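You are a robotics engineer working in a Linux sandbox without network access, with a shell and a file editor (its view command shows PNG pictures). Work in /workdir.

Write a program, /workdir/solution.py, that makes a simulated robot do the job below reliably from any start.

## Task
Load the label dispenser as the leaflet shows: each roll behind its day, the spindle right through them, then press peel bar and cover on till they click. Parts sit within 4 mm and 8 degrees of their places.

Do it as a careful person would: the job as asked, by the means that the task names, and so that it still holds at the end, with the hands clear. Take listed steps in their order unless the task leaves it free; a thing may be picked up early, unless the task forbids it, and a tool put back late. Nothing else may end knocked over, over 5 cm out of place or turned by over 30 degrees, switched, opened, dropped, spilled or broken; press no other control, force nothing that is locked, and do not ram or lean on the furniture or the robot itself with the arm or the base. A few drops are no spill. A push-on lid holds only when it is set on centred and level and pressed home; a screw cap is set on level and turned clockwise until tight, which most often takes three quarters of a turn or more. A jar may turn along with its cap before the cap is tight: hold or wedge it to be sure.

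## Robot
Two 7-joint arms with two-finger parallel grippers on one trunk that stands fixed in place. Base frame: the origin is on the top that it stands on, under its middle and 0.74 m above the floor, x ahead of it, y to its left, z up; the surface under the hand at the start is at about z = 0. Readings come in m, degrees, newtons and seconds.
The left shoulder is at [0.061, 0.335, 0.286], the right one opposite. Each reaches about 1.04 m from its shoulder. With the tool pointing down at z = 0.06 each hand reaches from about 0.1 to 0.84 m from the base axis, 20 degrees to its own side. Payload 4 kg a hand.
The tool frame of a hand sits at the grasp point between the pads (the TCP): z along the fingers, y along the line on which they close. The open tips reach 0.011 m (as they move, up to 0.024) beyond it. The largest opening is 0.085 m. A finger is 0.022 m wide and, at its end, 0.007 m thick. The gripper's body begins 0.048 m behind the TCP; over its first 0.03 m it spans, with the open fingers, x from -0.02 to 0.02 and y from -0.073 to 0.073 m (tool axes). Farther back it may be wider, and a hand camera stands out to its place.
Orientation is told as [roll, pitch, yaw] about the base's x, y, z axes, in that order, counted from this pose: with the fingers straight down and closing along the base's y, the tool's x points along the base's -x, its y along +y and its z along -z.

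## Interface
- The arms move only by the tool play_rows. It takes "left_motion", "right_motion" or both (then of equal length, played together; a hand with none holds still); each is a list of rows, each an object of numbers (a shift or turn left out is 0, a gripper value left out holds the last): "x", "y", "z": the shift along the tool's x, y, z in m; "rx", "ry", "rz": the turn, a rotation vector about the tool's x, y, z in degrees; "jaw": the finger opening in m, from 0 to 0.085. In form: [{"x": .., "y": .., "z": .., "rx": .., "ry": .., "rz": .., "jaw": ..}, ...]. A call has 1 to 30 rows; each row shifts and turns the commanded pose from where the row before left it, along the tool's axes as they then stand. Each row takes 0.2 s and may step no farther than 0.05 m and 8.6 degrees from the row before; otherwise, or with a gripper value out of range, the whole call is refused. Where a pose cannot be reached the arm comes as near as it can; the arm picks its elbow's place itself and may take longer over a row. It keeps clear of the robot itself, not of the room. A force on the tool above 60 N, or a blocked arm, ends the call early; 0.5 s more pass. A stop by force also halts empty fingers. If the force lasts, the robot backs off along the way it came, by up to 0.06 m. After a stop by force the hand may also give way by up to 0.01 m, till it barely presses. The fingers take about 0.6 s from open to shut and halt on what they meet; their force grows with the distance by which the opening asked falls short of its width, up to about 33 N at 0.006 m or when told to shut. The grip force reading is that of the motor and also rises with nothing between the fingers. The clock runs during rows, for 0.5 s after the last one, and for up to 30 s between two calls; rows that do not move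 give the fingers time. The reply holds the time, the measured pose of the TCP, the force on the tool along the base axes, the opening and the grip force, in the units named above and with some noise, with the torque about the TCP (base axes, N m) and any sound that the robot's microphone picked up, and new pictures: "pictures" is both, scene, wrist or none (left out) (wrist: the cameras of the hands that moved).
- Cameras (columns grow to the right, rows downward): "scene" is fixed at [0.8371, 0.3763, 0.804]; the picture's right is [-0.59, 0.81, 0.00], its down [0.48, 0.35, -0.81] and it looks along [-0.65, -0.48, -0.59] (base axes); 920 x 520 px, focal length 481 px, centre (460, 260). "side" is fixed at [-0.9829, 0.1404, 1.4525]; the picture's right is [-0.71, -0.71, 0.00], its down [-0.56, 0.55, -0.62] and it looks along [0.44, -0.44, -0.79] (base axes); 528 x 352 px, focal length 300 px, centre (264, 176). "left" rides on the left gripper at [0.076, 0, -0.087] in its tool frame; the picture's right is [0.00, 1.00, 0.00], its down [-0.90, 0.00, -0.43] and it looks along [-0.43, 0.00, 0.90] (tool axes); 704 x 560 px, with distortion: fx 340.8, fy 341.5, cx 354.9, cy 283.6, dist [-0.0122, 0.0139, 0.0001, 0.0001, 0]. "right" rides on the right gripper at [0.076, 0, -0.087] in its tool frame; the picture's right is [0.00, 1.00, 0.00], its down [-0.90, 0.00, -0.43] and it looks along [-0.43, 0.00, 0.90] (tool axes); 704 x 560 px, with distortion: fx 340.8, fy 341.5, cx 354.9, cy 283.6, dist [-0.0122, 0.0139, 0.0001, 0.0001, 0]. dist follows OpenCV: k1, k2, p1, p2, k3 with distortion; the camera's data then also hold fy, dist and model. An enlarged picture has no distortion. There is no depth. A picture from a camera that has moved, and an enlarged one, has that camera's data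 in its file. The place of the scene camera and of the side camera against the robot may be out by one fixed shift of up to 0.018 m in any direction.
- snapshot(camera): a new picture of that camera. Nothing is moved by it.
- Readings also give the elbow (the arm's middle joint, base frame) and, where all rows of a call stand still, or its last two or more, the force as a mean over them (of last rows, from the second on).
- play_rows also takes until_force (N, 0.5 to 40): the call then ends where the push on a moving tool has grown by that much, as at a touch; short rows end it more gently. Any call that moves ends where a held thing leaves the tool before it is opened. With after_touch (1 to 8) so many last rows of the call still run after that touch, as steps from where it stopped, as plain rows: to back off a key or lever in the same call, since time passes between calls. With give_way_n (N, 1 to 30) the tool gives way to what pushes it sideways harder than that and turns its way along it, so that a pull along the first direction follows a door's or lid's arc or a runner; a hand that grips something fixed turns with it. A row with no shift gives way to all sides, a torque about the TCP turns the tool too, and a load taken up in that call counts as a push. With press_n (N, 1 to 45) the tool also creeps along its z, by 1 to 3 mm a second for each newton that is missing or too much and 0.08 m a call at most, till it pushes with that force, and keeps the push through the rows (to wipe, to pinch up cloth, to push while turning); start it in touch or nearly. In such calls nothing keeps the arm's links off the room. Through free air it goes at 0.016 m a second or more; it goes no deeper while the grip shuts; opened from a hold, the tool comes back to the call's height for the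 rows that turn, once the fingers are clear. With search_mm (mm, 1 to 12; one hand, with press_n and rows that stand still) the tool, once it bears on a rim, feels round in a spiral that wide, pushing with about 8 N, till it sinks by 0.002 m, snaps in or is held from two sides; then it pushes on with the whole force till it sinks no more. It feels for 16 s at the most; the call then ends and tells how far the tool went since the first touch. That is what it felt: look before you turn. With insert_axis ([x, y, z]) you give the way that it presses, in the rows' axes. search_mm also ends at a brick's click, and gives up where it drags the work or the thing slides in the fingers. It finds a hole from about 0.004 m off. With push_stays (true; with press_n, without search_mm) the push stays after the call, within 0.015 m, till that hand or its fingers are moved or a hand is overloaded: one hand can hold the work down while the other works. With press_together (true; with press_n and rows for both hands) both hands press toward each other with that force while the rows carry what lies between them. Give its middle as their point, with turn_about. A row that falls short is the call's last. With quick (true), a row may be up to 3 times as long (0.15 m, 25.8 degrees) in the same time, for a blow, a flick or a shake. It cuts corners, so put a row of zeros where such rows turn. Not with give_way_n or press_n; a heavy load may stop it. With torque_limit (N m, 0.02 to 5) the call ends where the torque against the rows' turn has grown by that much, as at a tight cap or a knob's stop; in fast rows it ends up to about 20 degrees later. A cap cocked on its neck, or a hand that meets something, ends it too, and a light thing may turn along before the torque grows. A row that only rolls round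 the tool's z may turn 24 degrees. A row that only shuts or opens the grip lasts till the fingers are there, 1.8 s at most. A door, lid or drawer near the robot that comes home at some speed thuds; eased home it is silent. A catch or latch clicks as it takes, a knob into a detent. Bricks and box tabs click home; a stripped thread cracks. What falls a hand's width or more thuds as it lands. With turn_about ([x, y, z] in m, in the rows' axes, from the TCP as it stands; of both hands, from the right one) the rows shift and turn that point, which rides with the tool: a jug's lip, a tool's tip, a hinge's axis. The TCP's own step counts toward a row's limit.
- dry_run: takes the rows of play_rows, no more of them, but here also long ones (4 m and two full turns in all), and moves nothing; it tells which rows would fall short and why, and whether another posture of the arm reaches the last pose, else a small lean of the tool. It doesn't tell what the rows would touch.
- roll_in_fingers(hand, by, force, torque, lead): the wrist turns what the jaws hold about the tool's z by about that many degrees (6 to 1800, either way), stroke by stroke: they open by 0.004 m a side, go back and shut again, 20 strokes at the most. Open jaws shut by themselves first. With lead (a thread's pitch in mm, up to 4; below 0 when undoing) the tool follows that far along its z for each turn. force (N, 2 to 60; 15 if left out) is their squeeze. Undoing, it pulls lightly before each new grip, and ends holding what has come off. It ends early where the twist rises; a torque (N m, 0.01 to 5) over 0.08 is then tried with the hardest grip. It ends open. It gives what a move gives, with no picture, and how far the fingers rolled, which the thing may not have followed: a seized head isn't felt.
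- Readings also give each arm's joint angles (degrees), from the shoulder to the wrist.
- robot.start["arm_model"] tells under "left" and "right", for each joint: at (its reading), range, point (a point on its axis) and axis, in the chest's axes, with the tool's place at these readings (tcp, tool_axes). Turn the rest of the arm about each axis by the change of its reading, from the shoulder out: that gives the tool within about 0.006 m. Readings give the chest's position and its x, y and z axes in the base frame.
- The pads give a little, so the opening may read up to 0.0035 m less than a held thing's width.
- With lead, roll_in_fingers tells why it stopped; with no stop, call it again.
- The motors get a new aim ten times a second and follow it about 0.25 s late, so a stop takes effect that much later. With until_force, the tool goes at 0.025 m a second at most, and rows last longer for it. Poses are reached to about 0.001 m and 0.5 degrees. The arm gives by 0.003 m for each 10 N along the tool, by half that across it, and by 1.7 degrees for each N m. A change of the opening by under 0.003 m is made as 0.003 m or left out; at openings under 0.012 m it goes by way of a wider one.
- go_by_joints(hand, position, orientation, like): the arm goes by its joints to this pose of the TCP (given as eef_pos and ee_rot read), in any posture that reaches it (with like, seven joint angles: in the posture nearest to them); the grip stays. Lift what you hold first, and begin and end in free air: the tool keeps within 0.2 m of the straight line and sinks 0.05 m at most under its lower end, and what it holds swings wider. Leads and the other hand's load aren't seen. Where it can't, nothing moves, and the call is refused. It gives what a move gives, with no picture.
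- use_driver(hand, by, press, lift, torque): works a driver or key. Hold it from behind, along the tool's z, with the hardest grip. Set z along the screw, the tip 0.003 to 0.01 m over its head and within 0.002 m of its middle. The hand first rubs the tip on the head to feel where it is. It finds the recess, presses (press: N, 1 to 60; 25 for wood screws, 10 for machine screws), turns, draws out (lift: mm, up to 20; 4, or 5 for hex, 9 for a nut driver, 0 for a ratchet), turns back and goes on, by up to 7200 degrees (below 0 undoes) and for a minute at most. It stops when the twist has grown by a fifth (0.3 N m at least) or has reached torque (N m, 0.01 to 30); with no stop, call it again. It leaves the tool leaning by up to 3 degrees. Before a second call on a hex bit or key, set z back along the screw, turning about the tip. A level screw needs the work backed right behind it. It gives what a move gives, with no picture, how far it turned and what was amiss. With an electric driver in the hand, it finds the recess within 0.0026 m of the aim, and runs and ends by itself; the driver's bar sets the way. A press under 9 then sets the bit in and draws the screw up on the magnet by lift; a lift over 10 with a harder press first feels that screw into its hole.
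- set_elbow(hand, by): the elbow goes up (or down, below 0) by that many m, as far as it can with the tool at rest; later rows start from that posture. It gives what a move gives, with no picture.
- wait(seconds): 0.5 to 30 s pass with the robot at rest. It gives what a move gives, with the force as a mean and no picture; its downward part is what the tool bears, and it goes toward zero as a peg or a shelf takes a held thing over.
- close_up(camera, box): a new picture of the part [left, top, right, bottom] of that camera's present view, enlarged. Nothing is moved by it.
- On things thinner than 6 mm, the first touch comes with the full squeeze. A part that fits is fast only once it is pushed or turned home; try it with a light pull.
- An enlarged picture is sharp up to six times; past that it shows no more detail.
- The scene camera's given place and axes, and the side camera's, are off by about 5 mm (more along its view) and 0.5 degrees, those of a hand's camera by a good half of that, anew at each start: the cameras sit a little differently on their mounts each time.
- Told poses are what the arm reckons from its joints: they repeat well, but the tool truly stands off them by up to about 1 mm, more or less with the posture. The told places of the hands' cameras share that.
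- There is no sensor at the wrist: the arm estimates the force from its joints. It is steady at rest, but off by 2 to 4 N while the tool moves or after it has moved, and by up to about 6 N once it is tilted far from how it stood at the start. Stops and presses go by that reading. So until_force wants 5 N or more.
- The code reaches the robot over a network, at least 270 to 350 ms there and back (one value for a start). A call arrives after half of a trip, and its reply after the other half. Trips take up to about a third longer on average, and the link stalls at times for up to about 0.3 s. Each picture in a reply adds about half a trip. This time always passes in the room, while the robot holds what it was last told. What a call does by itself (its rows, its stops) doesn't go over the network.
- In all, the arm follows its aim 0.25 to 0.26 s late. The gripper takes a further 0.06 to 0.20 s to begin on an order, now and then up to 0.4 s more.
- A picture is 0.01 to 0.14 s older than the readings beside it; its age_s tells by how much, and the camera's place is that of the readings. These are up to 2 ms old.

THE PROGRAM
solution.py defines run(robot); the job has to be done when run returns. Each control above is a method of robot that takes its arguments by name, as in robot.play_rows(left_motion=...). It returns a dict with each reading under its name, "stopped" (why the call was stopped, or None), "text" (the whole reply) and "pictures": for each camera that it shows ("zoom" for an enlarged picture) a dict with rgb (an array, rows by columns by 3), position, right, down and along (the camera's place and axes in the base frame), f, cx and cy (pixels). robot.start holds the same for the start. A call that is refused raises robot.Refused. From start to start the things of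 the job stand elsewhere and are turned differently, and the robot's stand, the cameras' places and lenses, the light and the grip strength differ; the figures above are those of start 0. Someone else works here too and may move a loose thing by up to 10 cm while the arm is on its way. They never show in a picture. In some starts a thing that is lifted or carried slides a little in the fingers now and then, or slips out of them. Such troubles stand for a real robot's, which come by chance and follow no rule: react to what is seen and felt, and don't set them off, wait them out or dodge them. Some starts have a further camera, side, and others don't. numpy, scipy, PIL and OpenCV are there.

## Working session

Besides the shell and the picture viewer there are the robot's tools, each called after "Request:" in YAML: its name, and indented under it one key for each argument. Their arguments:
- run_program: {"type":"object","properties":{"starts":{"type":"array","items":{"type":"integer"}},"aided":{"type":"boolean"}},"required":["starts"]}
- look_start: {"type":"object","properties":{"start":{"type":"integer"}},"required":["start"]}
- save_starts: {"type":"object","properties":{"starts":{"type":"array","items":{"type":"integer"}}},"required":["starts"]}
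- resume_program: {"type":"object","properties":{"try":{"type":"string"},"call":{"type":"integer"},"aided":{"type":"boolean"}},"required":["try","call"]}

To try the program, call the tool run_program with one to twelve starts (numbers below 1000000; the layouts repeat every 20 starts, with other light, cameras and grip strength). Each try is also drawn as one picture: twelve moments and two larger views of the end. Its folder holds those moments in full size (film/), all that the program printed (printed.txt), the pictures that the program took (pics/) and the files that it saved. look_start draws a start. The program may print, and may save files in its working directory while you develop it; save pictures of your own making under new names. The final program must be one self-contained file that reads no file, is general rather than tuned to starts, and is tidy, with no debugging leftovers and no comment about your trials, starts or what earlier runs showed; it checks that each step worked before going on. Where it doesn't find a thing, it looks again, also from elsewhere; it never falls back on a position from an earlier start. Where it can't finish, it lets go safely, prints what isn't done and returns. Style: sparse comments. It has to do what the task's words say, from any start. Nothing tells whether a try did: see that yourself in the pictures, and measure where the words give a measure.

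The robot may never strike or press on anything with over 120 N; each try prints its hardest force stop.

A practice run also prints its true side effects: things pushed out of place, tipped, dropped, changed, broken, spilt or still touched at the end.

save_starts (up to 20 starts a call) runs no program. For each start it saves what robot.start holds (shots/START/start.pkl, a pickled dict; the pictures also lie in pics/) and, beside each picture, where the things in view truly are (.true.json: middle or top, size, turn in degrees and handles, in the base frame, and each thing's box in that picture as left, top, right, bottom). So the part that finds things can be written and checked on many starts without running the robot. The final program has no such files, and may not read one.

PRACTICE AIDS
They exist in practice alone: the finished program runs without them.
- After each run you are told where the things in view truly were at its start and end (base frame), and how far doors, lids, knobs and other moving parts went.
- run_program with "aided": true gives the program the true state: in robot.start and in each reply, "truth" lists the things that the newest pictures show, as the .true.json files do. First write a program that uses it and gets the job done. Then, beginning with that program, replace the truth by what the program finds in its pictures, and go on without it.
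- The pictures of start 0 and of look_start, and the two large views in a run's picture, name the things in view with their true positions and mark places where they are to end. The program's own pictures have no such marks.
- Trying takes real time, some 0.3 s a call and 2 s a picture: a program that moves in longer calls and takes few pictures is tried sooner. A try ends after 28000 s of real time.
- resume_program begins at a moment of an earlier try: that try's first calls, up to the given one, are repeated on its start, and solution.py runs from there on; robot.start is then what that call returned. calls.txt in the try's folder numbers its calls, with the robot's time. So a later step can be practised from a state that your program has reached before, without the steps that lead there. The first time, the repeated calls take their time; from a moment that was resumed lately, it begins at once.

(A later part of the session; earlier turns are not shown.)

```bash
cd /workdir && wc -l src/*.py && cat src/a_base.py src/b_view.py
```

```text
   77 src/a_base.py
  321 src/b2_models.py
  204 src/b_view.py
  210 src/c_hand.py
  359 src/d_job.py
   80 src/dev.py
   10 src/e_run.py
   29 src/t_gather.py
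  107 src/t_mech.py
 1397 total
"""Load a day-label dispenser: seven rolls, the spindle, the peel bar and the cover."""
from itertools import combinations, product

import cv2
import numpy as np
from scipy.optimize import least_squares
from scipy.spatial.transform import Rotation

MM = 0.001
X, Y, Z = np.eye(3)
TOOL_DOWN = np.diag([-1.0, 1.0, -1.0, 1.0])


class Failed(Exception):
    """A step did not work."""


# ---------------------------------------------------------------- poses (4 x 4)

def unit(v):
    return v / (np.linalg.norm(v, axis=-1, keepdims=True) + 1e-12)


def wrap(degrees, period=360):
    return (degrees + period / 2) % period - period / 2


def pose_of(position=(0, 0, 0), axes=np.eye(3)):
    pose = np.eye(4)
    pose[:3, :3], pose[:3, 3] = axes, position
    return pose


def shift(x=0.0, y=0.0, z=0.0):
    return pose_of((x, y, z))


def turn(axis, degrees):
    return pose_of(axes=Rotation.from_rotvec(np.radians(degrees) * np.asarray(axis)).as_matrix())


def flat(x, y, z, yaw):
    return shift(x, y, z) @ turn(Z, yaw)


def from_step(step):
    return pose_of(step[:3], Rotation.from_rotvec(step[3:]).as_matrix())


def to_step(pose):
    return np.r_[pose[:3, 3], Rotation.from_matrix(pose[:3, :3]).as_rotvec()]


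def inv(pose):
    return pose_of(-pose[:3, :3].T @ pose[:3, 3], pose[:3, :3].T)


def apply(pose, points):
    return np.asarray(points) @ pose[:3, :3].T + pose[:3, 3]


def yaw_of(pose):
    return np.degrees(np.arctan2(pose[1, 0], pose[0, 0]))


def gap(a, b):
    """Distance and angle (degrees) between two poses."""
    step = to_step(inv(a) @ b)
    return np.linalg.norm(step[:3]), np.degrees(np.linalg.norm(step[3:]))


def at_height(pose, z):
    return shift(z=z - pose[2, 3]) @ pose


def box_corners(xs, ys, zs):
    return np.array(list(product(xs, ys, zs)), float)


# ---------------------------------------------------------------- pictures

# Hue, saturation, brightness and chroma ranges of each colour.
COLOURS = {
    "blue": ((195, 250), (0.33, 2), (0.10, 2), (-1, 2)),
    "yellow": ((42.5, 66), (0.47, 2), (0.22, 2), (-1, 2)),
    "red": ((-18, 13), (0.36, 2), (0.12, 2), (-1, 2)),
    "brown": ((12, 30.5), (0.22, 0.85), (0.08, 0.72), (-1, 0.40)),
    "green": ((85, 165), (0.25, 2), (0.10, 2), (-1, 2)),
    "orange": ((15, 34), (0.56, 2), (0.25, 2), (0.27, 2)),
    "black": ((-99, 999), (-1, 0.36), (-1, 0.38), (-1, 2)),
    "wood": ((29, 46), (0.16, 0.70), (0.20, 2), (-1, 2)),
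}
SOFTNESS = (4.0, 0.12, 0.10, 0.08)


def likeness(rgb, colour):
    """How much each pixel is of that colour, from 0 to 1."""
    rgb = np.ascontiguousarray(rgb, np.float32)
    hue, _, value = np.moveaxis(cv2.cvtColor(rgb.reshape(1, -1, 3), cv2.COLOR_RGB2HSV).reshape(rgb.shape), -1, 0)
    chroma = value - rgb.min(-1)
    result = 1.0
    features = ((hue + 40) % 360 - 40, chroma / (value + 0.02), value, chroma)
    for feature, (low, high), soft in zip(features, COLOURS[colour], SOFTNESS):
        result = result * np.clip(np.minimum(feature - low, high - feature) / soft + 0.5, 0, 1)
    return result.astype(np.float32)


def white_balance(rgb):
    """Gains that make the commonest pale colour neutral."""
    pixels = rgb[::4, ::4].reshape(-1, 3).astype(float)
    pixels = pixels[(pixels.min(1) > 40) & (pixels.max(1) < 235)]
    gain = np.ones(3)
    for paleness in (0.6, 0.85, 0.9):
        balanced = pixels * gain
        pale = pixels[balanced.min(1) > paleness * balanced.max(1)]
        if len(pale) > 100:
            gain = 1 / np.median(pale / pale.mean(1, keepdims=True), 0)
    return gain.astype(np.float32)


def camera_pose(picture):
    axes = np.stack([picture["right"], picture["down"], picture["along"]], 1)
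    return pose_of(picture["position"], Rotation.from_matrix(axes).as_matrix())


def project(lens, camera, points):
    local = apply(inv(camera), points)
    x, y = (local[..., i] / np.maximum(local[..., 2], 1e-3) for i in (0, 1))
    if lens.get("dist") is not None:
        k1, k2, p1, p2, k3 = lens["dist"]
        r = np.minimum(x * x + y * y, 4.0)
        x, y = x * k + 2 * p1 * x * y + p2 * (r + 2 * x * x), y * k + p1 * (r + 2 * y * y) + 2 * p2 * x * y
    return np.stack([lens["f"] * x + lens["cx"], lens.get("fy", lens["f"]) * y + lens["cy"]], -1)


def sample(image, pixels):
    grid = np.clip(pixels - 0.5, -9, 9999).astype(np.float32)
    return cv2.remap(image, grid[..., 0], grid[..., 1], cv2.INTER_LINEAR)


def tip_reach(opening):
    """How far the finger tips stand beyond the grasp point."""
    return 0.011 + 0.0133 * (1 - min(opening / 0.085, 1.0) ** 2.3)


def gripper_blocks(opening):
    """Convex pieces that enclose the gripper, in the tool's frame."""
    w, tip = opening / 2, tip_reach(opening)
    pad = box_corners((-0.011, 0.011), (w, w + 0.007), (tip, tip - 0.038))
    back = np.r_[box_corners((-0.008, 0.008), (w + 0.006, w + 0.014), (tip - 0.002,)),
                 box_corners((-0.014, 0.014), (w + 0.002, w + 0.024), (tip - 0.04,))]
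    links = np.r_[box_corners((-0.016, 0.016), (w + 0.002, w + 0.034), (tip - 0.036,)),
                  box_corners((-0.02, 0.02), (0.008, 0.075), (-0.07,))]
    palm = box_corners((-0.02, 0.02), (0, 0.03), (-0.054, -0.08))
    return [block * (1, side, 1) for block in (pad, back, links, palm) for side in (-1, 1)]


class View:
    """A picture of a hand's camera."""

    def __init__(self, hand, picture):
        self.hand, self.lens = hand, picture
        self.image = picture["rgb"].astype(np.float32) * (hand.gain / 255)
        self.told = camera_pose(picture)
        self.tool = self.told @ inv(hand.bracket)
        self.clear = np.ones(self.image.shape[:2], np.float32)
        self.maps = {}
        self.hide(self.tool, hand.opening)

    @property
    def camera(self):
        return self.told @ self.hand.mount

    @property
    def eye(self):
        return self.camera[:3, 3]

    def project(self, points):
        return project(self.lens, self.camera, points)

    def hull(self, points):
        return cv2.convexHull(np.clip(self.project(points), -5000, 5000).astype(np.int32))

    def hide(self, tool, opening):
        for block in gripper_blocks(opening):
            cv2.fillConvexPoly(self.clear, self.hull(apply(tool, block)), 0)

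    def scale(self, point):
        """Pixels to the metre at that point."""
        return self.lens["f"] / max(apply(inv(self.camera), point)[2], 0.02)

    def at_level(self, pixel, z):
        """The point at height z that is seen at this pixel."""
        target = np.array(pixel, float)
        for _ in range(3):
            ray = self.camera[:3, :3] @ [*((target - (self.lens["cx"], self.lens["cy"])) / self.lens["f"]), 1]
            point = self.eye + ray * (z - self.eye[2]) / min(ray[2], -0.05)
            target += pixel - self.project(point)
        return point

    def map(self, colour):
        if colour not in self.maps:
            self.maps[colour] = likeness(cv2.GaussianBlur(self.image, (0, 0), 0.8), colour) * self.clear
        return self.maps[colour]

    def values(self, image, points):
        return sample(image, self.project(np.reshape(points, (-1, 1, 3))))[:, 0]

    def sees(self, points):
        return self.values(self.clear, points) > 0.99

    def blobs(self, colour, z, least, join=0.0):
        """Pixel lists of the patches of a colour whose area at height z is at least the given one."""
        scale = self.scale(self.at_level(np.array(self.clear.shape[::-1]) / 2, z))
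        mask = (self.map(colour) > 0.5).astype(np.uint8)
        size = int(join * scale) | 1
        mask = cv2.morphologyEx(mask, cv2.MORPH_CLOSE, np.ones((size, size), np.uint8))
        count, labels, stats, _ = cv2.connectedComponentsWithStats(mask)
        large = [i for i in np.argsort(-stats[:, 4]) if i and stats[i, 4] > least * scale ** 2]
        return [np.argwhere(labels == i)[:, ::-1] + 0.5 for i in large[:14]]

    def cross_sections(self, points, tangents, outward, offsets, along):
        centre = self.project(points)
        tangent = unit(self.project(points + 1e-4 * tangents) - centre)
        normal = tangent[:, ::-1] * (1, -1)
        normal *= np.where(((self.project(points + 1e-4 * outward) - centre) * normal).sum(1) < 0, -1, 1)[:, None]
        grid = centre[:, None] + normal[:, None] * np.atleast_2d(offsets)[..., None]
        profile = np.mean([sample(self.image, grid + k * tangent[:, None]) for k in along], 0)
        return centre, normal, profile, sample(self.clear, grid)

    def find_edges(self, points, tangents, outward, colour, reach):
        """Where a colour ends near each point: pixel, normal, and whether it was found and could be seen."""
        if colour == "steel":
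            return self.find_rod(points, tangents, outward, reach)
        scale = self.scale(points.mean(0))
        pitch = max(0.5, scale * 0.00015)
        count = int(max(reach * scale, 1.5) / pitch) + 5
        offsets = np.arange(-count, count + 1) * pitch
        centre, normal, profile, clear = self.cross_sections(points, tangents, outward, offsets,
                                                             pitch * np.array([-4, -2, 0, 2, 4]))
        like = likeness(profile, colour)
        slope = np.linalg.norm(profile[:, 6:-2] - profile[:, 2:-6], axis=2)
        inside, outside = np.maximum(like[:, :-8], like[:, 1:-7]), np.minimum(like[:, 8:], like[:, 7:-1])
        brighter = profile[:, 7:-1].min(2) - profile[:, 1:-7].min(2)
        score = np.sqrt(slope) * inside * np.maximum(1 - outside, np.clip(brighter * 6 - 0.3, 0, 1))
        rows, best = np.arange(len(points)), score.argmax(1)
        found = score[rows, best] > 0.12
        for _ in range(3):
            near = np.clip(best[:, None] + (-1, 0, 1), 0, slope.shape[1] - 1)
            best = near[rows, slope[rows[:, None], near].argmax(1)]
        found &= (best > 0) & (best < slope.shape[1] - 1)
        best = np.clip(best, 1, slope.shape[1] - 2)
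        a, b, c = (slope[rows, best + k] for k in (-1, 0, 1))
        offset = offsets[best + 4] + pitch * np.clip(0.5 * (a - c) / np.minimum(a - 2 * b + c, -1e-6), -1, 1)
        visible = clear[:, count - 4:count + 5].min(1) > 0.99
        found &= visible & (clear[rows, best + 7] > 0.99) & (clear[rows, best + 1] > 0.99)
        return centre + normal * offset[:, None], normal, found, visible

    def find_rod(self, points, tangents, outward, reach):
        """As find_edges, for the middle line of the steel rod."""
        pitch, half = 0.25 * MM, int(ROD_RADIUS / (0.25 * MM))
        count = int(max(reach, 1.5 * MM) / pitch) + half + 10
        normals = unit(np.cross(tangents, points - self.eye))
        offsets = np.arange(-count, count + 1) * pitch
        grid = points[:, None] + normals[:, None] * offsets[:, None]
        profile = np.mean([sample(self.image, self.project(grid + k * MM * tangents[:, None]))
                           for k in range(-6, 7, 2)], 0)
        visible = sample(self.clear, self.project(grid[:, count - half - 6:count + half + 7])).min(1) > 0.99
        score = []
        for middle in range(half + 10, 2 * count - half - 9):
            sides = [profile[:, middle + s * (half + 6) + np.arange(-3, 4)].mean(1, keepdims=True) for s in (-1, 1)]
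            share = np.linspace(0, 1, 2 * half + 19)[:, None]
            window = profile[:, middle - half - 9:middle + half + 10]
            odd = np.minimum(np.linalg.norm(window - sides[0] * (1 - share) - sides[1] * share, axis=2), 0.16)
            score.append(odd[:, 9:-9].mean(1) - (odd[:, :8].mean(1) + odd[:, -8:].mean(1)) / 2)
        score = np.array(score).T
        weight = np.maximum(score - 0.85 * score.max(1, keepdims=True), 0) + 1e-9
        offset = weight @ offsets[half + 10:-half - 10] / weight.sum(1)
        normal = unit(self.project(points + 1e-4 * normals) - self.project(points))
        return self.project(points + normals * offset[:, None]), normal, visible & (score.max(1) > 0.035), visible
```

```bash
cd /workdir && cat src/b2_models.py
```

```text
# ---------------------------------------------------------------- the things

# The dispenser's frame: on the top of its base plate, x from Monday to Sunday, y away from the day strip.
DAYS = (("Monday", "blue"), ("Tuesday", "yellow"), ("Wednesday", "red"), ("Thursday", "brown"),
        ("Friday", "green"), ("Saturday", "orange"), ("Sunday", "black"))
PLATE_TOP = 0.007
BAY_PITCH = 0.03033
AXIS_Y, AXIS_Z = 0.0266, 0.0283
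STRIP_Y = -0.0528
ROLL_RADIUS, ROLL_HALF, LABEL_HALF = 0.0262, 0.012, 0.0108
ROD_RADIUS = 0.005


def bay_x(day):
    return (day - 3) * BAY_PITCH


def rectangle_edges(x, y, half_x, half_y):
    sides = []
    for s in (-1, 1):
        sides += [((x + s * half_x, y + t * half_y, 0), Y, s * X) for t in np.linspace(-0.6, 0.6, 4)]
        sides += [((x + t * half_x, y + s * half_y, 0), X, s * Y) for t in np.linspace(-0.7, 0.7, 5)]
    return [np.array(column) for column in zip(*sides)]


def prism(profile, xs):
    return np.array([(x, y, z) for x in xs for y, z in profile])


def circle(radius, count=24):
    angles = np.arange(count) * 2 * np.pi / count
    return radius * np.stack([np.cos(angles), np.sin(angles)], 1)


def outline(corners, eye, spacing):
    """Points, tangents and outward directions along the silhouette of a convex body."""
    middle = corners.mean(0)
    sight = unit(middle - eye)
    across = unit(np.cross(sight, (0.31, 0.52, 0.13)))
    rays = (corners - eye) @ np.stack([across, np.cross(sight, across), sight], 1)
    ring = corners[cv2.convexHull((1000 * rays[:, :2] / np.maximum(rays[:, 2:], 1e-3)).astype(np.float32),
                                  returnPoints=False)[:, 0]]
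    points, tangents = [], []
    for a, b in zip(ring, np.roll(ring, -1, 0)):
        length = np.linalg.norm(np.cross(b - a, unit(a - eye)))
        count = int(length / spacing) if length > 0.03 else int(length / (1.5 * MM) + 0.3)
        points += [a + (b - a) * (k + 0.5) / count for k in range(count)]
        tangents += [unit(b - a)] * count
    points, tangents = np.array(points), np.array(tangents)
    outward = unit(np.cross(tangents, points - eye))
    return points, tangents, outward * np.sign(((points - middle) * outward).sum(1))[:, None]


class Dispenser:
    name = "dispenser"
    corners = box_corners((-0.12, 0.12), (-0.064, 0.063), (-PLATE_TOP, 0.04))
    grip = shift(0, 0.0275, 0.025) @ TOOL_DOWN
    width = 0.06

    def __init__(self):
        self.pose = None
        self.empty = True

    def edges(self, eye):
        groups = [(*rectangle_edges(bay_x(i), STRIP_Y, 0.01395, 0.0088), colour) for i, (_, colour) in enumerate(DAYS)]
        if self.empty:
            groups += [(*rectangle_edges(bay_x(i), AXIS_Y, 0.01114, 0.0076), DAYS[i][1]) for i in range(6)]
        return groups


class Part:
    """A loose part. It lies along its x axis and is gripped across it, the finger tips `depth` past that axis."""
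    colour = "red"
    pose = None
    done = False
    leans = (0,)
    pitches = (0, 10, -10, 20, -20, 30, -30)
    reversible = True
    margin, along = 0.016, 0.0

    def postures(self, bearing):
        return [flat(0, 0, self.height, bearing + yaw) for yaw in self.doubt]

    def edges(self, eye):
        return [(*outline(self.solid, eye, 0.005), self.colour)]


class Roll(Part):
    corners = solid = prism(circle(ROLL_RADIUS), (-ROLL_HALF, ROLL_HALF))
    area, width, depth = 200e-6, 0.052, 0.008
    leans = (0, 4, -4, 8, -8, 12, -12, 16, -16)
    slack = (6, 6, 6, 0, 4, 8)

    def __init__(self, day):
        self.name, self.colour = f"{DAYS[day][0]} roll", DAYS[day][1]
        self.seat = shift(bay_x(day), AXIS_Y, AXIS_Z)
        self.among_others = False

    def postures(self, bearing):
        return [flat(0, 0, 0.034, yaw) for yaw in range(0, 180, 15)] + [shift(z=0.016) @ turn(Y, 90)]

    def edges(self, eye):
        radial = prism(circle(1, 60), (0,))
        around = np.cross(X, radial)
        facing = (unit(eye - ROLL_RADIUS * radial) * radial).sum(1)
        parts = []
        for s in (-1, 1):
            front = facing > (0.6 if self.among_others else 0.35)
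            parts.append((ROLL_RADIUS * radial[front] + s * LABEL_HALF * X, around[front], s * X + 0 * around[front]))
            if s * unit(eye - s * ROLL_HALF * X)[0] > 0.2 and not self.among_others:
                parts.append((ROLL_RADIUS * radial + s * ROLL_HALF * X, around, radial))
        distance = np.hypot(*eye[1:])
        if distance > 2 * ROLL_RADIUS:
            for s in (-1, 1):
                angle = np.arctan2(eye[2], eye[1]) + s * np.arccos(ROLL_RADIUS / distance)
                normal = np.tile((0, np.cos(angle), np.sin(angle)), (7, 1))
                parts.append((ROLL_RADIUS * normal + np.linspace(-0.008, 0.008, 7)[:, None] * X, X + 0 * normal, normal))
        return [(*(np.concatenate(column) for column in zip(*parts)), self.colour)]


class PeelBar(Part):
    name, area, height, doubt = "peel bar", 900e-6, 0.023, (-1, 0, 1)
    width, depth, margin, along = 0.012, 0.003, 0.012, 0.03
    corners = solid = np.r_[box_corners((-0.112, 0.112), (-0.006, 0.006), (-0.0042, 0.0042)),
                            box_corners((-0.112, 0.112), (-0.0034, 0.0034), (-0.007, 0.007))]
    seat = shift(0, -0.0302, 0.014)
    slack = (6, 6, 6, 0, 1, 8)


class Cover(Part):
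    """Its frame is in the middle of the handle."""
    name, area, height, doubt = "cover", 350e-6, 0.0365, (-30, -15, 0, 15, 30)
    width, depth = 0.0155, 0.004
    solid = np.concatenate([box_corners((-x, x), (-y, y), (-0.0065, z)) for x, y, z in
                            ((0.0246, 0.0062, 0.005), (0.0231, 0.0077, 0.005), (0.0231, 0.0062, 0.0065))])
    corners = box_corners((-0.1205, 0.1205), (-0.0315, 0.0315), (-0.0285, 0.0065))
    seat = shift(0, AXIS_Y, 0.066)
    slack = (6, 6, 6, 0, 1, 8)


class Spindle(Part):
    """Its frame is in the middle of the knob, x toward the tip."""
    name, area, height, doubt = "spindle", 250e-6, 0.021, range(0, 180, 30)
    width, depth, margin = 0.0195, 0.007, 0.007
    leans = (0, 5, -5, 10, -10, 15, -15)
    reversible = False
    tip = 0.241
    solid = prism(circle(0.0098, 16), (-0.013, 0.013))
    corners = box_corners((-0.013, tip), (-0.01, 0.01), (-0.01, 0.01))
    seat = flat(0.13, AXIS_Y, AXIS_Z, 180)
    slack = (6, 6, 6, 0, 1, 8)

    def edges(self, eye):
        points, tangents, outward = outline(self.solid, eye, 0.005)
        free = (points[:, 0] < 0.012) | (abs(outward[:, 0]) < 0.7) | (eye[0] < 0)
        line = np.arange(0.03, self.tip - 0.012, 0.008)[:, None] * X
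        return [(points[free], tangents[free], outward[free], self.colour), (line, X + 0 * line, Y + 0 * line, "steel")]


# ---------------------------------------------------------------- fitting the things to pictures

def match_edges(thing, pose, view, reach):
    """The thing's edge points that were found, their pixels and normals, and how many should show."""
    rows, shown = [], 0
    for points, tangents, outward, colour in thing.edges(apply(inv(pose), view.eye)):
        pixels, normals, found, visible = view.find_edges(
            apply(pose, points), tangents @ pose[:3, :3].T, outward @ pose[:3, :3].T, colour, reach)
        rows.append((points[found], pixels[found], normals[found]))
        shown += visible.sum()
    return (*(np.concatenate(column) for column in zip(*rows)), shown)


def edge_errors(match, lens, camera, pose):
    points, pixels, normals, _ = match
    return ((project(lens, camera, apply(pose, points)) - pixels) * normals).sum(1)


def soften(errors):
    return np.sign(errors) * np.sqrt(np.log1p(errors ** 2))


def fit(thing, pose, views, slack, reaches=(3, 2, 1)):
    """Refine a pose; slack is its doubt along and about its own axes (mm, degrees).

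    Returns the pose and the share of the thing's edges in view that are where it says.
    """
    slack = np.array(slack) * [MM, MM, MM, *[np.pi / 180] * 3]
    start, x = pose, np.zeros(6)
    grain = [max(0.5, view.scale(pose[:3, 3]) * 0.2 * MM) for view in views]
    cameras = [view.camera for view in views]
    for reach in reaches:
        matches = [match_edges(thing, pose, view, reach * MM) for view in views]
        if sum(len(match[0]) for match in matches) < 10:
            return pose, 0.0

        def errors(x, widen):
            moved = start @ from_step(x * slack)
            return np.concatenate([edge_errors(match, view.lens, camera, moved) / (size * widen)
                                   for match, view, camera, size in zip(matches, views, cameras, grain)])

        x = least_squares(lambda x: np.r_[soften(errors(x, reach)), x], x, method="lm", max_nfev=70, xtol=1e-4, ftol=1e-4).x
        pose = start @ from_step(x * slack)
    return pose, (abs(errors(x, 1)) < 2).sum() / max(sum(match[3] for match in matches), 30)


def calibrate(hand, dispenser, pose, views):
    """Find how the camera sits on the hand from several views of the dispenser; gives the dispenser's pose."""
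    matches = []
    for view in views:
        guesses = [guess for guess in (pose, find_dispenser(dispenser, view)[0]) if guess is not None]
        seen, quality = max((fit(dispenser, guess, [view], (10, 10, 5, 0.5, 0.5, 2), (5, 3, 2, 1)) for guess in guesses),
                            key=lambda found: found[1])
        if quality > 0.45 and gap(seen, pose)[0] < 0.03:
            matches.append((view, match_edges(dispenser, seen, view, 1 * MM)))
    if len(matches) < 3:
        return None
    pose = at_height(pose, PLATE_TOP)
    mount_slack = np.array([0.004] * 3 + [0.005] * 3)
    pose_slack = np.array([0.01, 0.01, 0.0005, 0, 0, 0.03])
    arm_slack = np.array([0.0004] * 3 + [0.001] * 3)

    def errors(x):
        mount, moved = from_step(x[:6] * mount_slack), pose @ from_step(x[6:12] * pose_slack)
        terms = [edge_errors(match, view.lens, view.told @ mount @ from_step(own * arm_slack), moved) / 0.6
                 for (view, match), own in zip(matches, x[12:].reshape(-1, 6))]
        return np.r_[np.concatenate(terms), x]

    x = least_squares(errors, np.zeros(12 + 6 * len(matches))).x
    x = least_squares(errors, x, loss="soft_l1").x
    hand.mount = from_step(x[:6] * mount_slack)
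    return pose @ from_step(x[6:12] * pose_slack)


def find_dispenser(dispenser, view):
    """Search a picture for the day strip."""
    spots = [(i, view.at_level(blob.mean(0), PLATE_TOP)) for i in (0, 1, 2, 4, 5)
             for blob in view.blobs(DAYS[i][1], PLATE_TOP, 50e-6, 0.004)]
    cell = box_corners((-0.012, -0.006, 0, 0.006, 0.012), (-0.007, 0.007), (0,))
    guesses = []
    for (i, a), (j, b) in combinations(spots, 2):
        if i < j and abs(np.linalg.norm(b - a) - (j - i) * BAY_PITCH) < 0.007:
            yaw = np.degrees(np.arctan2(*(b - a)[1::-1]))
            for y in (STRIP_Y, AXIS_Y):
                pose = flat(*(a + b) / 2, yaw) @ shift(-bay_x((i + j) / 2), -y)
                score = sum(view.values(view.map(colour), apply(pose, cell + (bay_x(k), STRIP_Y, 0))).mean()
                            for k, (_, colour) in enumerate(DAYS))
                score += sum(view.values(view.map("black"), apply(pose, cell + (bay_x(k), -0.028, 0))).mean()
                             for k in range(7)) / 4
                guesses.append((score, pose))
    fits = [fit(dispenser, pose, [view], (5, 5, 3, 0, 0, 3), (4, 3, 2, 1)) for pose in best_distinct(guesses, 1.2, 4)]
    fits = [(pose, quality) for pose, quality in fits if view.sees(apply(pose, cell * (8, 1, 1) + STRIP_Y * Y)).mean() > 0.5]
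    return max(fits, key=lambda found: found[1], default=(None, 0.0))


def best_distinct(guesses, least, count):
    """The poses of the best (score, pose) pairs, without near twins."""
    poses = []
    for score, pose in sorted(guesses, key=lambda guess: -guess[0]):
        if score > least and all(max(np.divide(gap(pose, other), (0.005, 4))) > 1 for other in poses):
            poses.append(pose)
    return poses[:count]


def silhouette_match(view, thing, posture, pixel, span):
    """Slide the thing's silhouette over the picture near a pixel; gives the score and the pose."""
    pose = pose_of(view.at_level(pixel, posture[2, 3]), posture[:3, :3])
    scale = view.scale(pose[:3, 3])
    shrink = min(1.0, 1 / (scale * MM))
    shape = view.hull(apply(pose, thing.solid))[:, 0]
    low, high = shape.min(0) - int(0.006 * scale), shape.max(0) + int(0.006 * scale)
    if (high - low).max() > 2500:
        return 0.0, pose
    body = np.zeros((shrink * (high - low))[::-1].astype(int) + 1, np.float32)
    cv2.fillConvexPoly(body, np.round(shrink * (shape - low)).astype(np.int32), 1)
    ring = cv2.dilate(body, np.ones((9, 9))) - body
    margin = int(span * scale * shrink) + 1
    grid = np.mgrid[-margin:body.shape[0] + margin, -margin:body.shape[1] + margin].T.swapaxes(0, 1)[..., ::-1]
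    crop = sample(view.map(thing.colour), low + grid / shrink)
    scores = cv2.matchTemplate(crop, body / body.sum() - ring / max(ring.sum(), 1), cv2.TM_CCORR)
    _, score, _, corner = cv2.minMaxLoc(scores)
    return score, pose_of(view.at_level(pixel + (np.array(corner) - margin) / shrink, posture[2, 3]), posture[:3, :3])


def rod_direction(view, pose):
    """Turn a knob's pose toward the rod that sticks out of it."""
    band = box_corners(np.linspace(0.025, 0.2, 36), np.linspace(-0.009, 0.009, 19), (0,))
    scores = []
    for yaw in np.arange(0, 360, 0.75):
        pixels = view.project(apply(flat(*pose[:3, 3], yaw), band)).reshape(36, 19, 2)
        clear = sample(view.clear, pixels).min(1) > 0.99
        steps = np.diff(sample(view.image, pixels)[clear], axis=1)
        scores.append(np.linalg.norm(np.median(steps, 0), axis=1).sum() if clear.sum() > 8 else 0)
    return flat(*pose[:3, 3], 0.75 * np.argmax(scores))


def spot_part(thing, view):
    """Poses at which a picture may show the part, the likeliest first."""
    guesses = []
    for blob in view.blobs(thing.colour, 0.035, thing.area, 0.004):
        middle = view.at_level(blob.mean(0), 0.035)
        spread, axes = np.linalg.eigh(np.cov(blob.T) + 1e-6 * np.eye(2))
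        length = np.sqrt(12 * spread[1]) / view.scale(middle)
        size = np.linalg.norm(np.ptp(thing.solid, axis=0))
        if 0.3 * size < length < 2.6 * size and on_worktop(middle):
            ahead = view.at_level(blob.mean(0) + 5 * axes[:, 1], 0.035) - middle
            bearing = np.degrees(np.arctan2(ahead[1], ahead[0]))
            span = 0.012 + abs(length - size) / 2
            found = [silhouette_match(view, thing, posture, blob.mean(0), span) for posture in thing.postures(bearing)]
            guesses += sorted(found, key=lambda guess: -guess[0])[:4 if isinstance(thing, Roll) else 1]
    fits = []
    for pose in best_distinct(guesses, 0.2, 8):
        if isinstance(thing, Spindle):
            pose = rod_direction(view, pose)
        fits.append(fit(thing, pose, [view], thing.slack, (4, 3, 2, 1.5)))
    return sorted(fits, key=lambda found: -found[1])


def on_worktop(point):
    return 0.08 < point[0] < 0.55 and abs(point[1]) < 0.8
```

```bash
cd /workdir && cat src/c_hand.py
```

```text
# ---------------------------------------------------------------- the arms

WRIST = 0.3095                  # from the wrist's centre to the grasp point
UPPER_ARM, FOREARM = 0.4208, 0.3143


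def yaw_and_lean(tool):
    """A tool's orientation as a turn about the vertical followed by a lean."""
    lean = np.cross(-Z, tool[:3, 2])
    lean = unit(lean) * np.arctan2(np.linalg.norm(lean), -tool[2, 2])
    return yaw_of(from_step(np.r_[0, 0, 0, -lean]) @ tool @ TOOL_DOWN), lean


def safe_height(tool):
    """Above this the hand is clear of the parts and of the leaflet, which leans back at the rear of the worktop."""
    return float(np.clip(1.4 * (tool[0, 3] - 0.35), 0.1, 0.3))


def tool_pose(position, yaw, lean=(0, 0, 0)):
    return from_step(np.r_[position, lean]) @ turn(Z, yaw) @ TOOL_DOWN


class Hand:
    def __init__(self, robot, name):
        self.robot, self.name = robot, name
        self.side = 1 if name == "left" else -1
        self.reply = robot.start
        self.aim = self.pose
        self.home = tool_pose((0.45, self.side * 0.45, 0.28), self.side * 90)
        self.held = None
        model = robot.start["arm_model"][name]["point"]
        self.shoulder = np.r_[model[0][:2], model[1][2]] + robot.start["chest position"]
        picture = robot.start["pictures"].get(name) or robot.snapshot(camera=name)["pictures"][name]
        self.lens = picture
        self.bracket = inv(self.pose) @ camera_pose(picture)
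        self.mount = np.eye(4)
        self.gain = white_balance(picture["rgb"])

    def read(self, key):
        return self.reply[f"{self.name}_{key}"]

    @property
    def pose(self):
        axes = Rotation.from_euler("xyz", self.read("ee_rot"), degrees=True).as_matrix()
        return pose_of(self.read("eef_pos"), axes) @ TOOL_DOWN

    @property
    def opening(self):
        return self.read("gripper_width")

    @property
    def force(self):
        return np.array(self.read("contact_force"))

    def wrist(self, tool):
        return apply(tool, -WRIST * Z) - self.shoulder

    def bearing(self, tool):
        x, y, _ = self.wrist(tool)
        return np.degrees(np.arctan2(y, x))

    def twist(self, tool):
        """The last joint's angle at this pose, with the elbow up."""
        return wrap(180 + self.side * (self.bearing(tool) - yaw_and_lean(tool)[0]))

    def ease(self, tool):
        """Degrees that the arm has to spare: before the upper arm stands upright or the elbow is folded shut."""
        wrist = self.wrist(tool)
        span = np.linalg.norm(wrist)
        shoulder, elbow = np.degrees(np.arccos(np.clip(
            [(UPPER_ARM ** 2 + span ** 2 - FOREARM ** 2) / (2 * UPPER_ARM * span),
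             (span ** 2 - UPPER_ARM ** 2 - FOREARM ** 2) / (2 * UPPER_ARM * FOREARM)], -1, 1)))
        return min(np.degrees(np.arccos(wrist[2] / span)) - shoulder - 9, 142 - elbow)

    def reaches(self, tool):
        return self.ease(tool) > 0 and np.linalg.norm(self.wrist(tool)) < 0.715 and abs(self.twist(tool)) < 155

    def eased(self, tool, pivot=None, least=0.0):
        """The pose, leant away from the shoulder about a point as far as the arm needs."""
        pivot = tool[:3, 3] if pivot is None else pivot
        axis = unit(np.cross(Z, pivot - self.shoulder))
        for lean in np.arange(0, 40, 0.5):
            pose = shift(*pivot) @ turn(axis, lean) @ shift(*-pivot) @ tool
            if self.ease(pose) >= least:
                break
        return pose

    def play(self, poses, jaw=None, **options):
        """Run through the poses; False if a guarded move met something."""
        for first in range(0, len(poses), 30):
            rows = []
            for pose in poses[first:first + 30]:
                step = to_step(inv(self.aim) @ pose) * [1, 1, 1, *[180 / np.pi] * 3]
                rows.append(dict(zip(("x", "y", "z", "rx", "ry", "rz"), step.tolist())))
                self.aim = pose
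            if jaw is not None and first == 0:
                rows[0]["jaw"] = float(jaw)
            self.reply = self.robot.play_rows(**{f"{self.name}_motion": rows}, **options)
            stopped = self.reply["stopped"] or ""
            distance, angle = gap(self.aim, self.pose)
            short = "out of reach" in self.reply["text"] or (not options and (distance > 0.012 or angle > 5))
            if stopped or short or "press_n" in options:
                self.aim = self.pose
            if "left the tool" in stopped:
                raise Failed("it slipped out of the fingers")
            if short or (stopped and not options):
                raise Failed(f"the {self.name} arm did not get there")
            if stopped:
                return False
        return True

    def line(self, goal, step=0.02, jaw=None, **options):
        distance, angle = gap(self.aim, goal)
        count = int(max(distance / step, angle / 5)) + 1
        start, spin = self.aim, to_step(inv(self.aim) @ goal)[3:]
        poses = [pose_of(start[:3, 3] + s * (goal - start)[:3, 3],
                         start[:3, :3] @ Rotation.from_rotvec(s * spin).as_matrix())
                 for s in np.arange(1, count + 1) / count]
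        return self.play(poses, jaw, **options)

    def feel(self, goal, force=7, step=0.005):
        """Go toward the goal until something is met twice running; gives the distance left."""
        for _ in range(2):
            if self.line(goal, step, until_force=force) or gap(self.aim, goal)[0] < 0.004:
                break
        return gap(self.aim, goal)[0]

    def rise(self, height, step=0.015):
        if self.aim[2, 3] < height - 0.002:
            goal = at_height(self.aim, height)
            self.line(self.eased(goal) if height > 0.125 else goal, step)

    def route(self, goal, pace):
        """Eased poses to the goal, turning the way the wrist allows."""
        start = self.aim
        (yaw0, lean0), (yaw1, lean1) = yaw_and_lean(start), yaw_and_lean(goal)
        joint = self.read("joint angles")[6]
        twist = joint + wrap(self.twist(start) - joint)
        sweep = self.bearing(goal) - self.bearing(start) - self.side * (self.twist(goal) - twist)
        sweep += wrap(yaw1 - yaw0 - sweep)
        angle = np.hypot(sweep, np.degrees(np.linalg.norm(lean1 - lean0)))
        count = int(max(gap(start, goal)[0] / 0.028, angle / 6.2) / pace) + 3
        least = min(0.0, self.ease(start), self.ease(goal)) - 0.1
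        while True:
            speed = np.minimum(1, np.minimum(np.arange(count) + 0.5, count - 0.5 - np.arange(count)) / 2.5)
            poses = [self.eased(tool_pose(start[:3, 3] + s * (goal - start)[:3, 3], yaw0 + s * sweep,
                                          lean0 + s * (lean1 - lean0)), least=least)
                     for s in np.cumsum(speed) / speed.sum()]
            steps = np.array([gap(a, b) for a, b in zip([start] + poses, poses)])
            if (steps.max(0) < (0.045, 8.4)).all() or count > 150:
                return poses
            count += 2

    def travel(self, goal, jaw=None, pace=1.0):
        self.play(self.route(goal, pace), jaw)

    def set_jaw(self, opening):
        self.play([self.aim], jaw=opening)
        return self.opening

    def park(self):
        if gap(self.aim, self.home)[0] > 0.02:
            self.rise(0.14, 0.03)
            self.travel(self.home, jaw=0.085)

    def elbow_up(self, goal):
        """Go by the joints to a pose in free air, in the posture that the other moves count on."""
        like = [-self.side * self.bearing(goal), 20, 0, 110, 0, 50, self.twist(goal)]
        angles = Rotation.from_matrix((goal @ TOOL_DOWN)[:3, :3]).as_euler("xyz", degrees=True)
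        try:
            self.reply = self.robot.go_by_joints(hand=self.name, position=goal[:3, 3].tolist(),
                                                 orientation=angles.tolist(), like=[float(a) for a in like])
            self.aim = self.pose
        except self.robot.Refused:
            self.travel(goal)

    def view_pose(self, target, distance, slant, yaw, swing):
        """The tool's pose whose camera looks at the target, slant degrees off the vertical and swung about it."""
        camera = self.bracket @ self.mount
        pitch = np.degrees(np.arctan2(-camera[0, 2], camera[2, 2]))
        tool = swing @ turn(Z, self.side * yaw) @ turn(Y, pitch - slant) @ TOOL_DOWN
        while True:
            pose = self.eased(shift(*(target - apply(tool @ camera, distance * Z))) @ tool, target, 2.0)
            if pose[2, 3] >= safe_height(pose):
                return pose
            distance += 0.02

    def look(self, points=None):
        """A picture, enlarged to the given points if there are any."""
        size = np.array(self.lens["rgb"].shape[1::-1])
        if points is not None:
            seen = project(self.lens, self.aim @ self.bracket @ self.mount, points)
            low, high = np.clip(seen.min(0) - 14, 0, size), np.clip(seen.max(0) + 14, 0, size)
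            extent = size * max(((high - low) / size).max(), 0.25)
            if extent[0] < 0.85 * size[0]:
                low = np.clip((low + high - extent) / 2, 0, size - extent)
                reply = self.robot.close_up(camera=self.name, box=[int(v) for v in (*low, *(low + extent))])
                return View(self, reply["pictures"]["zoom"])
        return View(self, self.robot.snapshot(camera=self.name)["pictures"][self.name])

    def look_at(self, target, distance, slant, points=None, yaw=90, swing=np.eye(4)):
        pose = self.view_pose(np.asarray(target), distance, slant, yaw, swing)
        self.rise(min(0.12, pose[2, 3]))
        self.travel(pose, jaw=None if self.held else 0.085)
        joints = self.read("joint angles")
        if joints[1] < 2 or abs(joints[2]) > 45:
            self.elbow_up(pose)
        return self.look(points)
```

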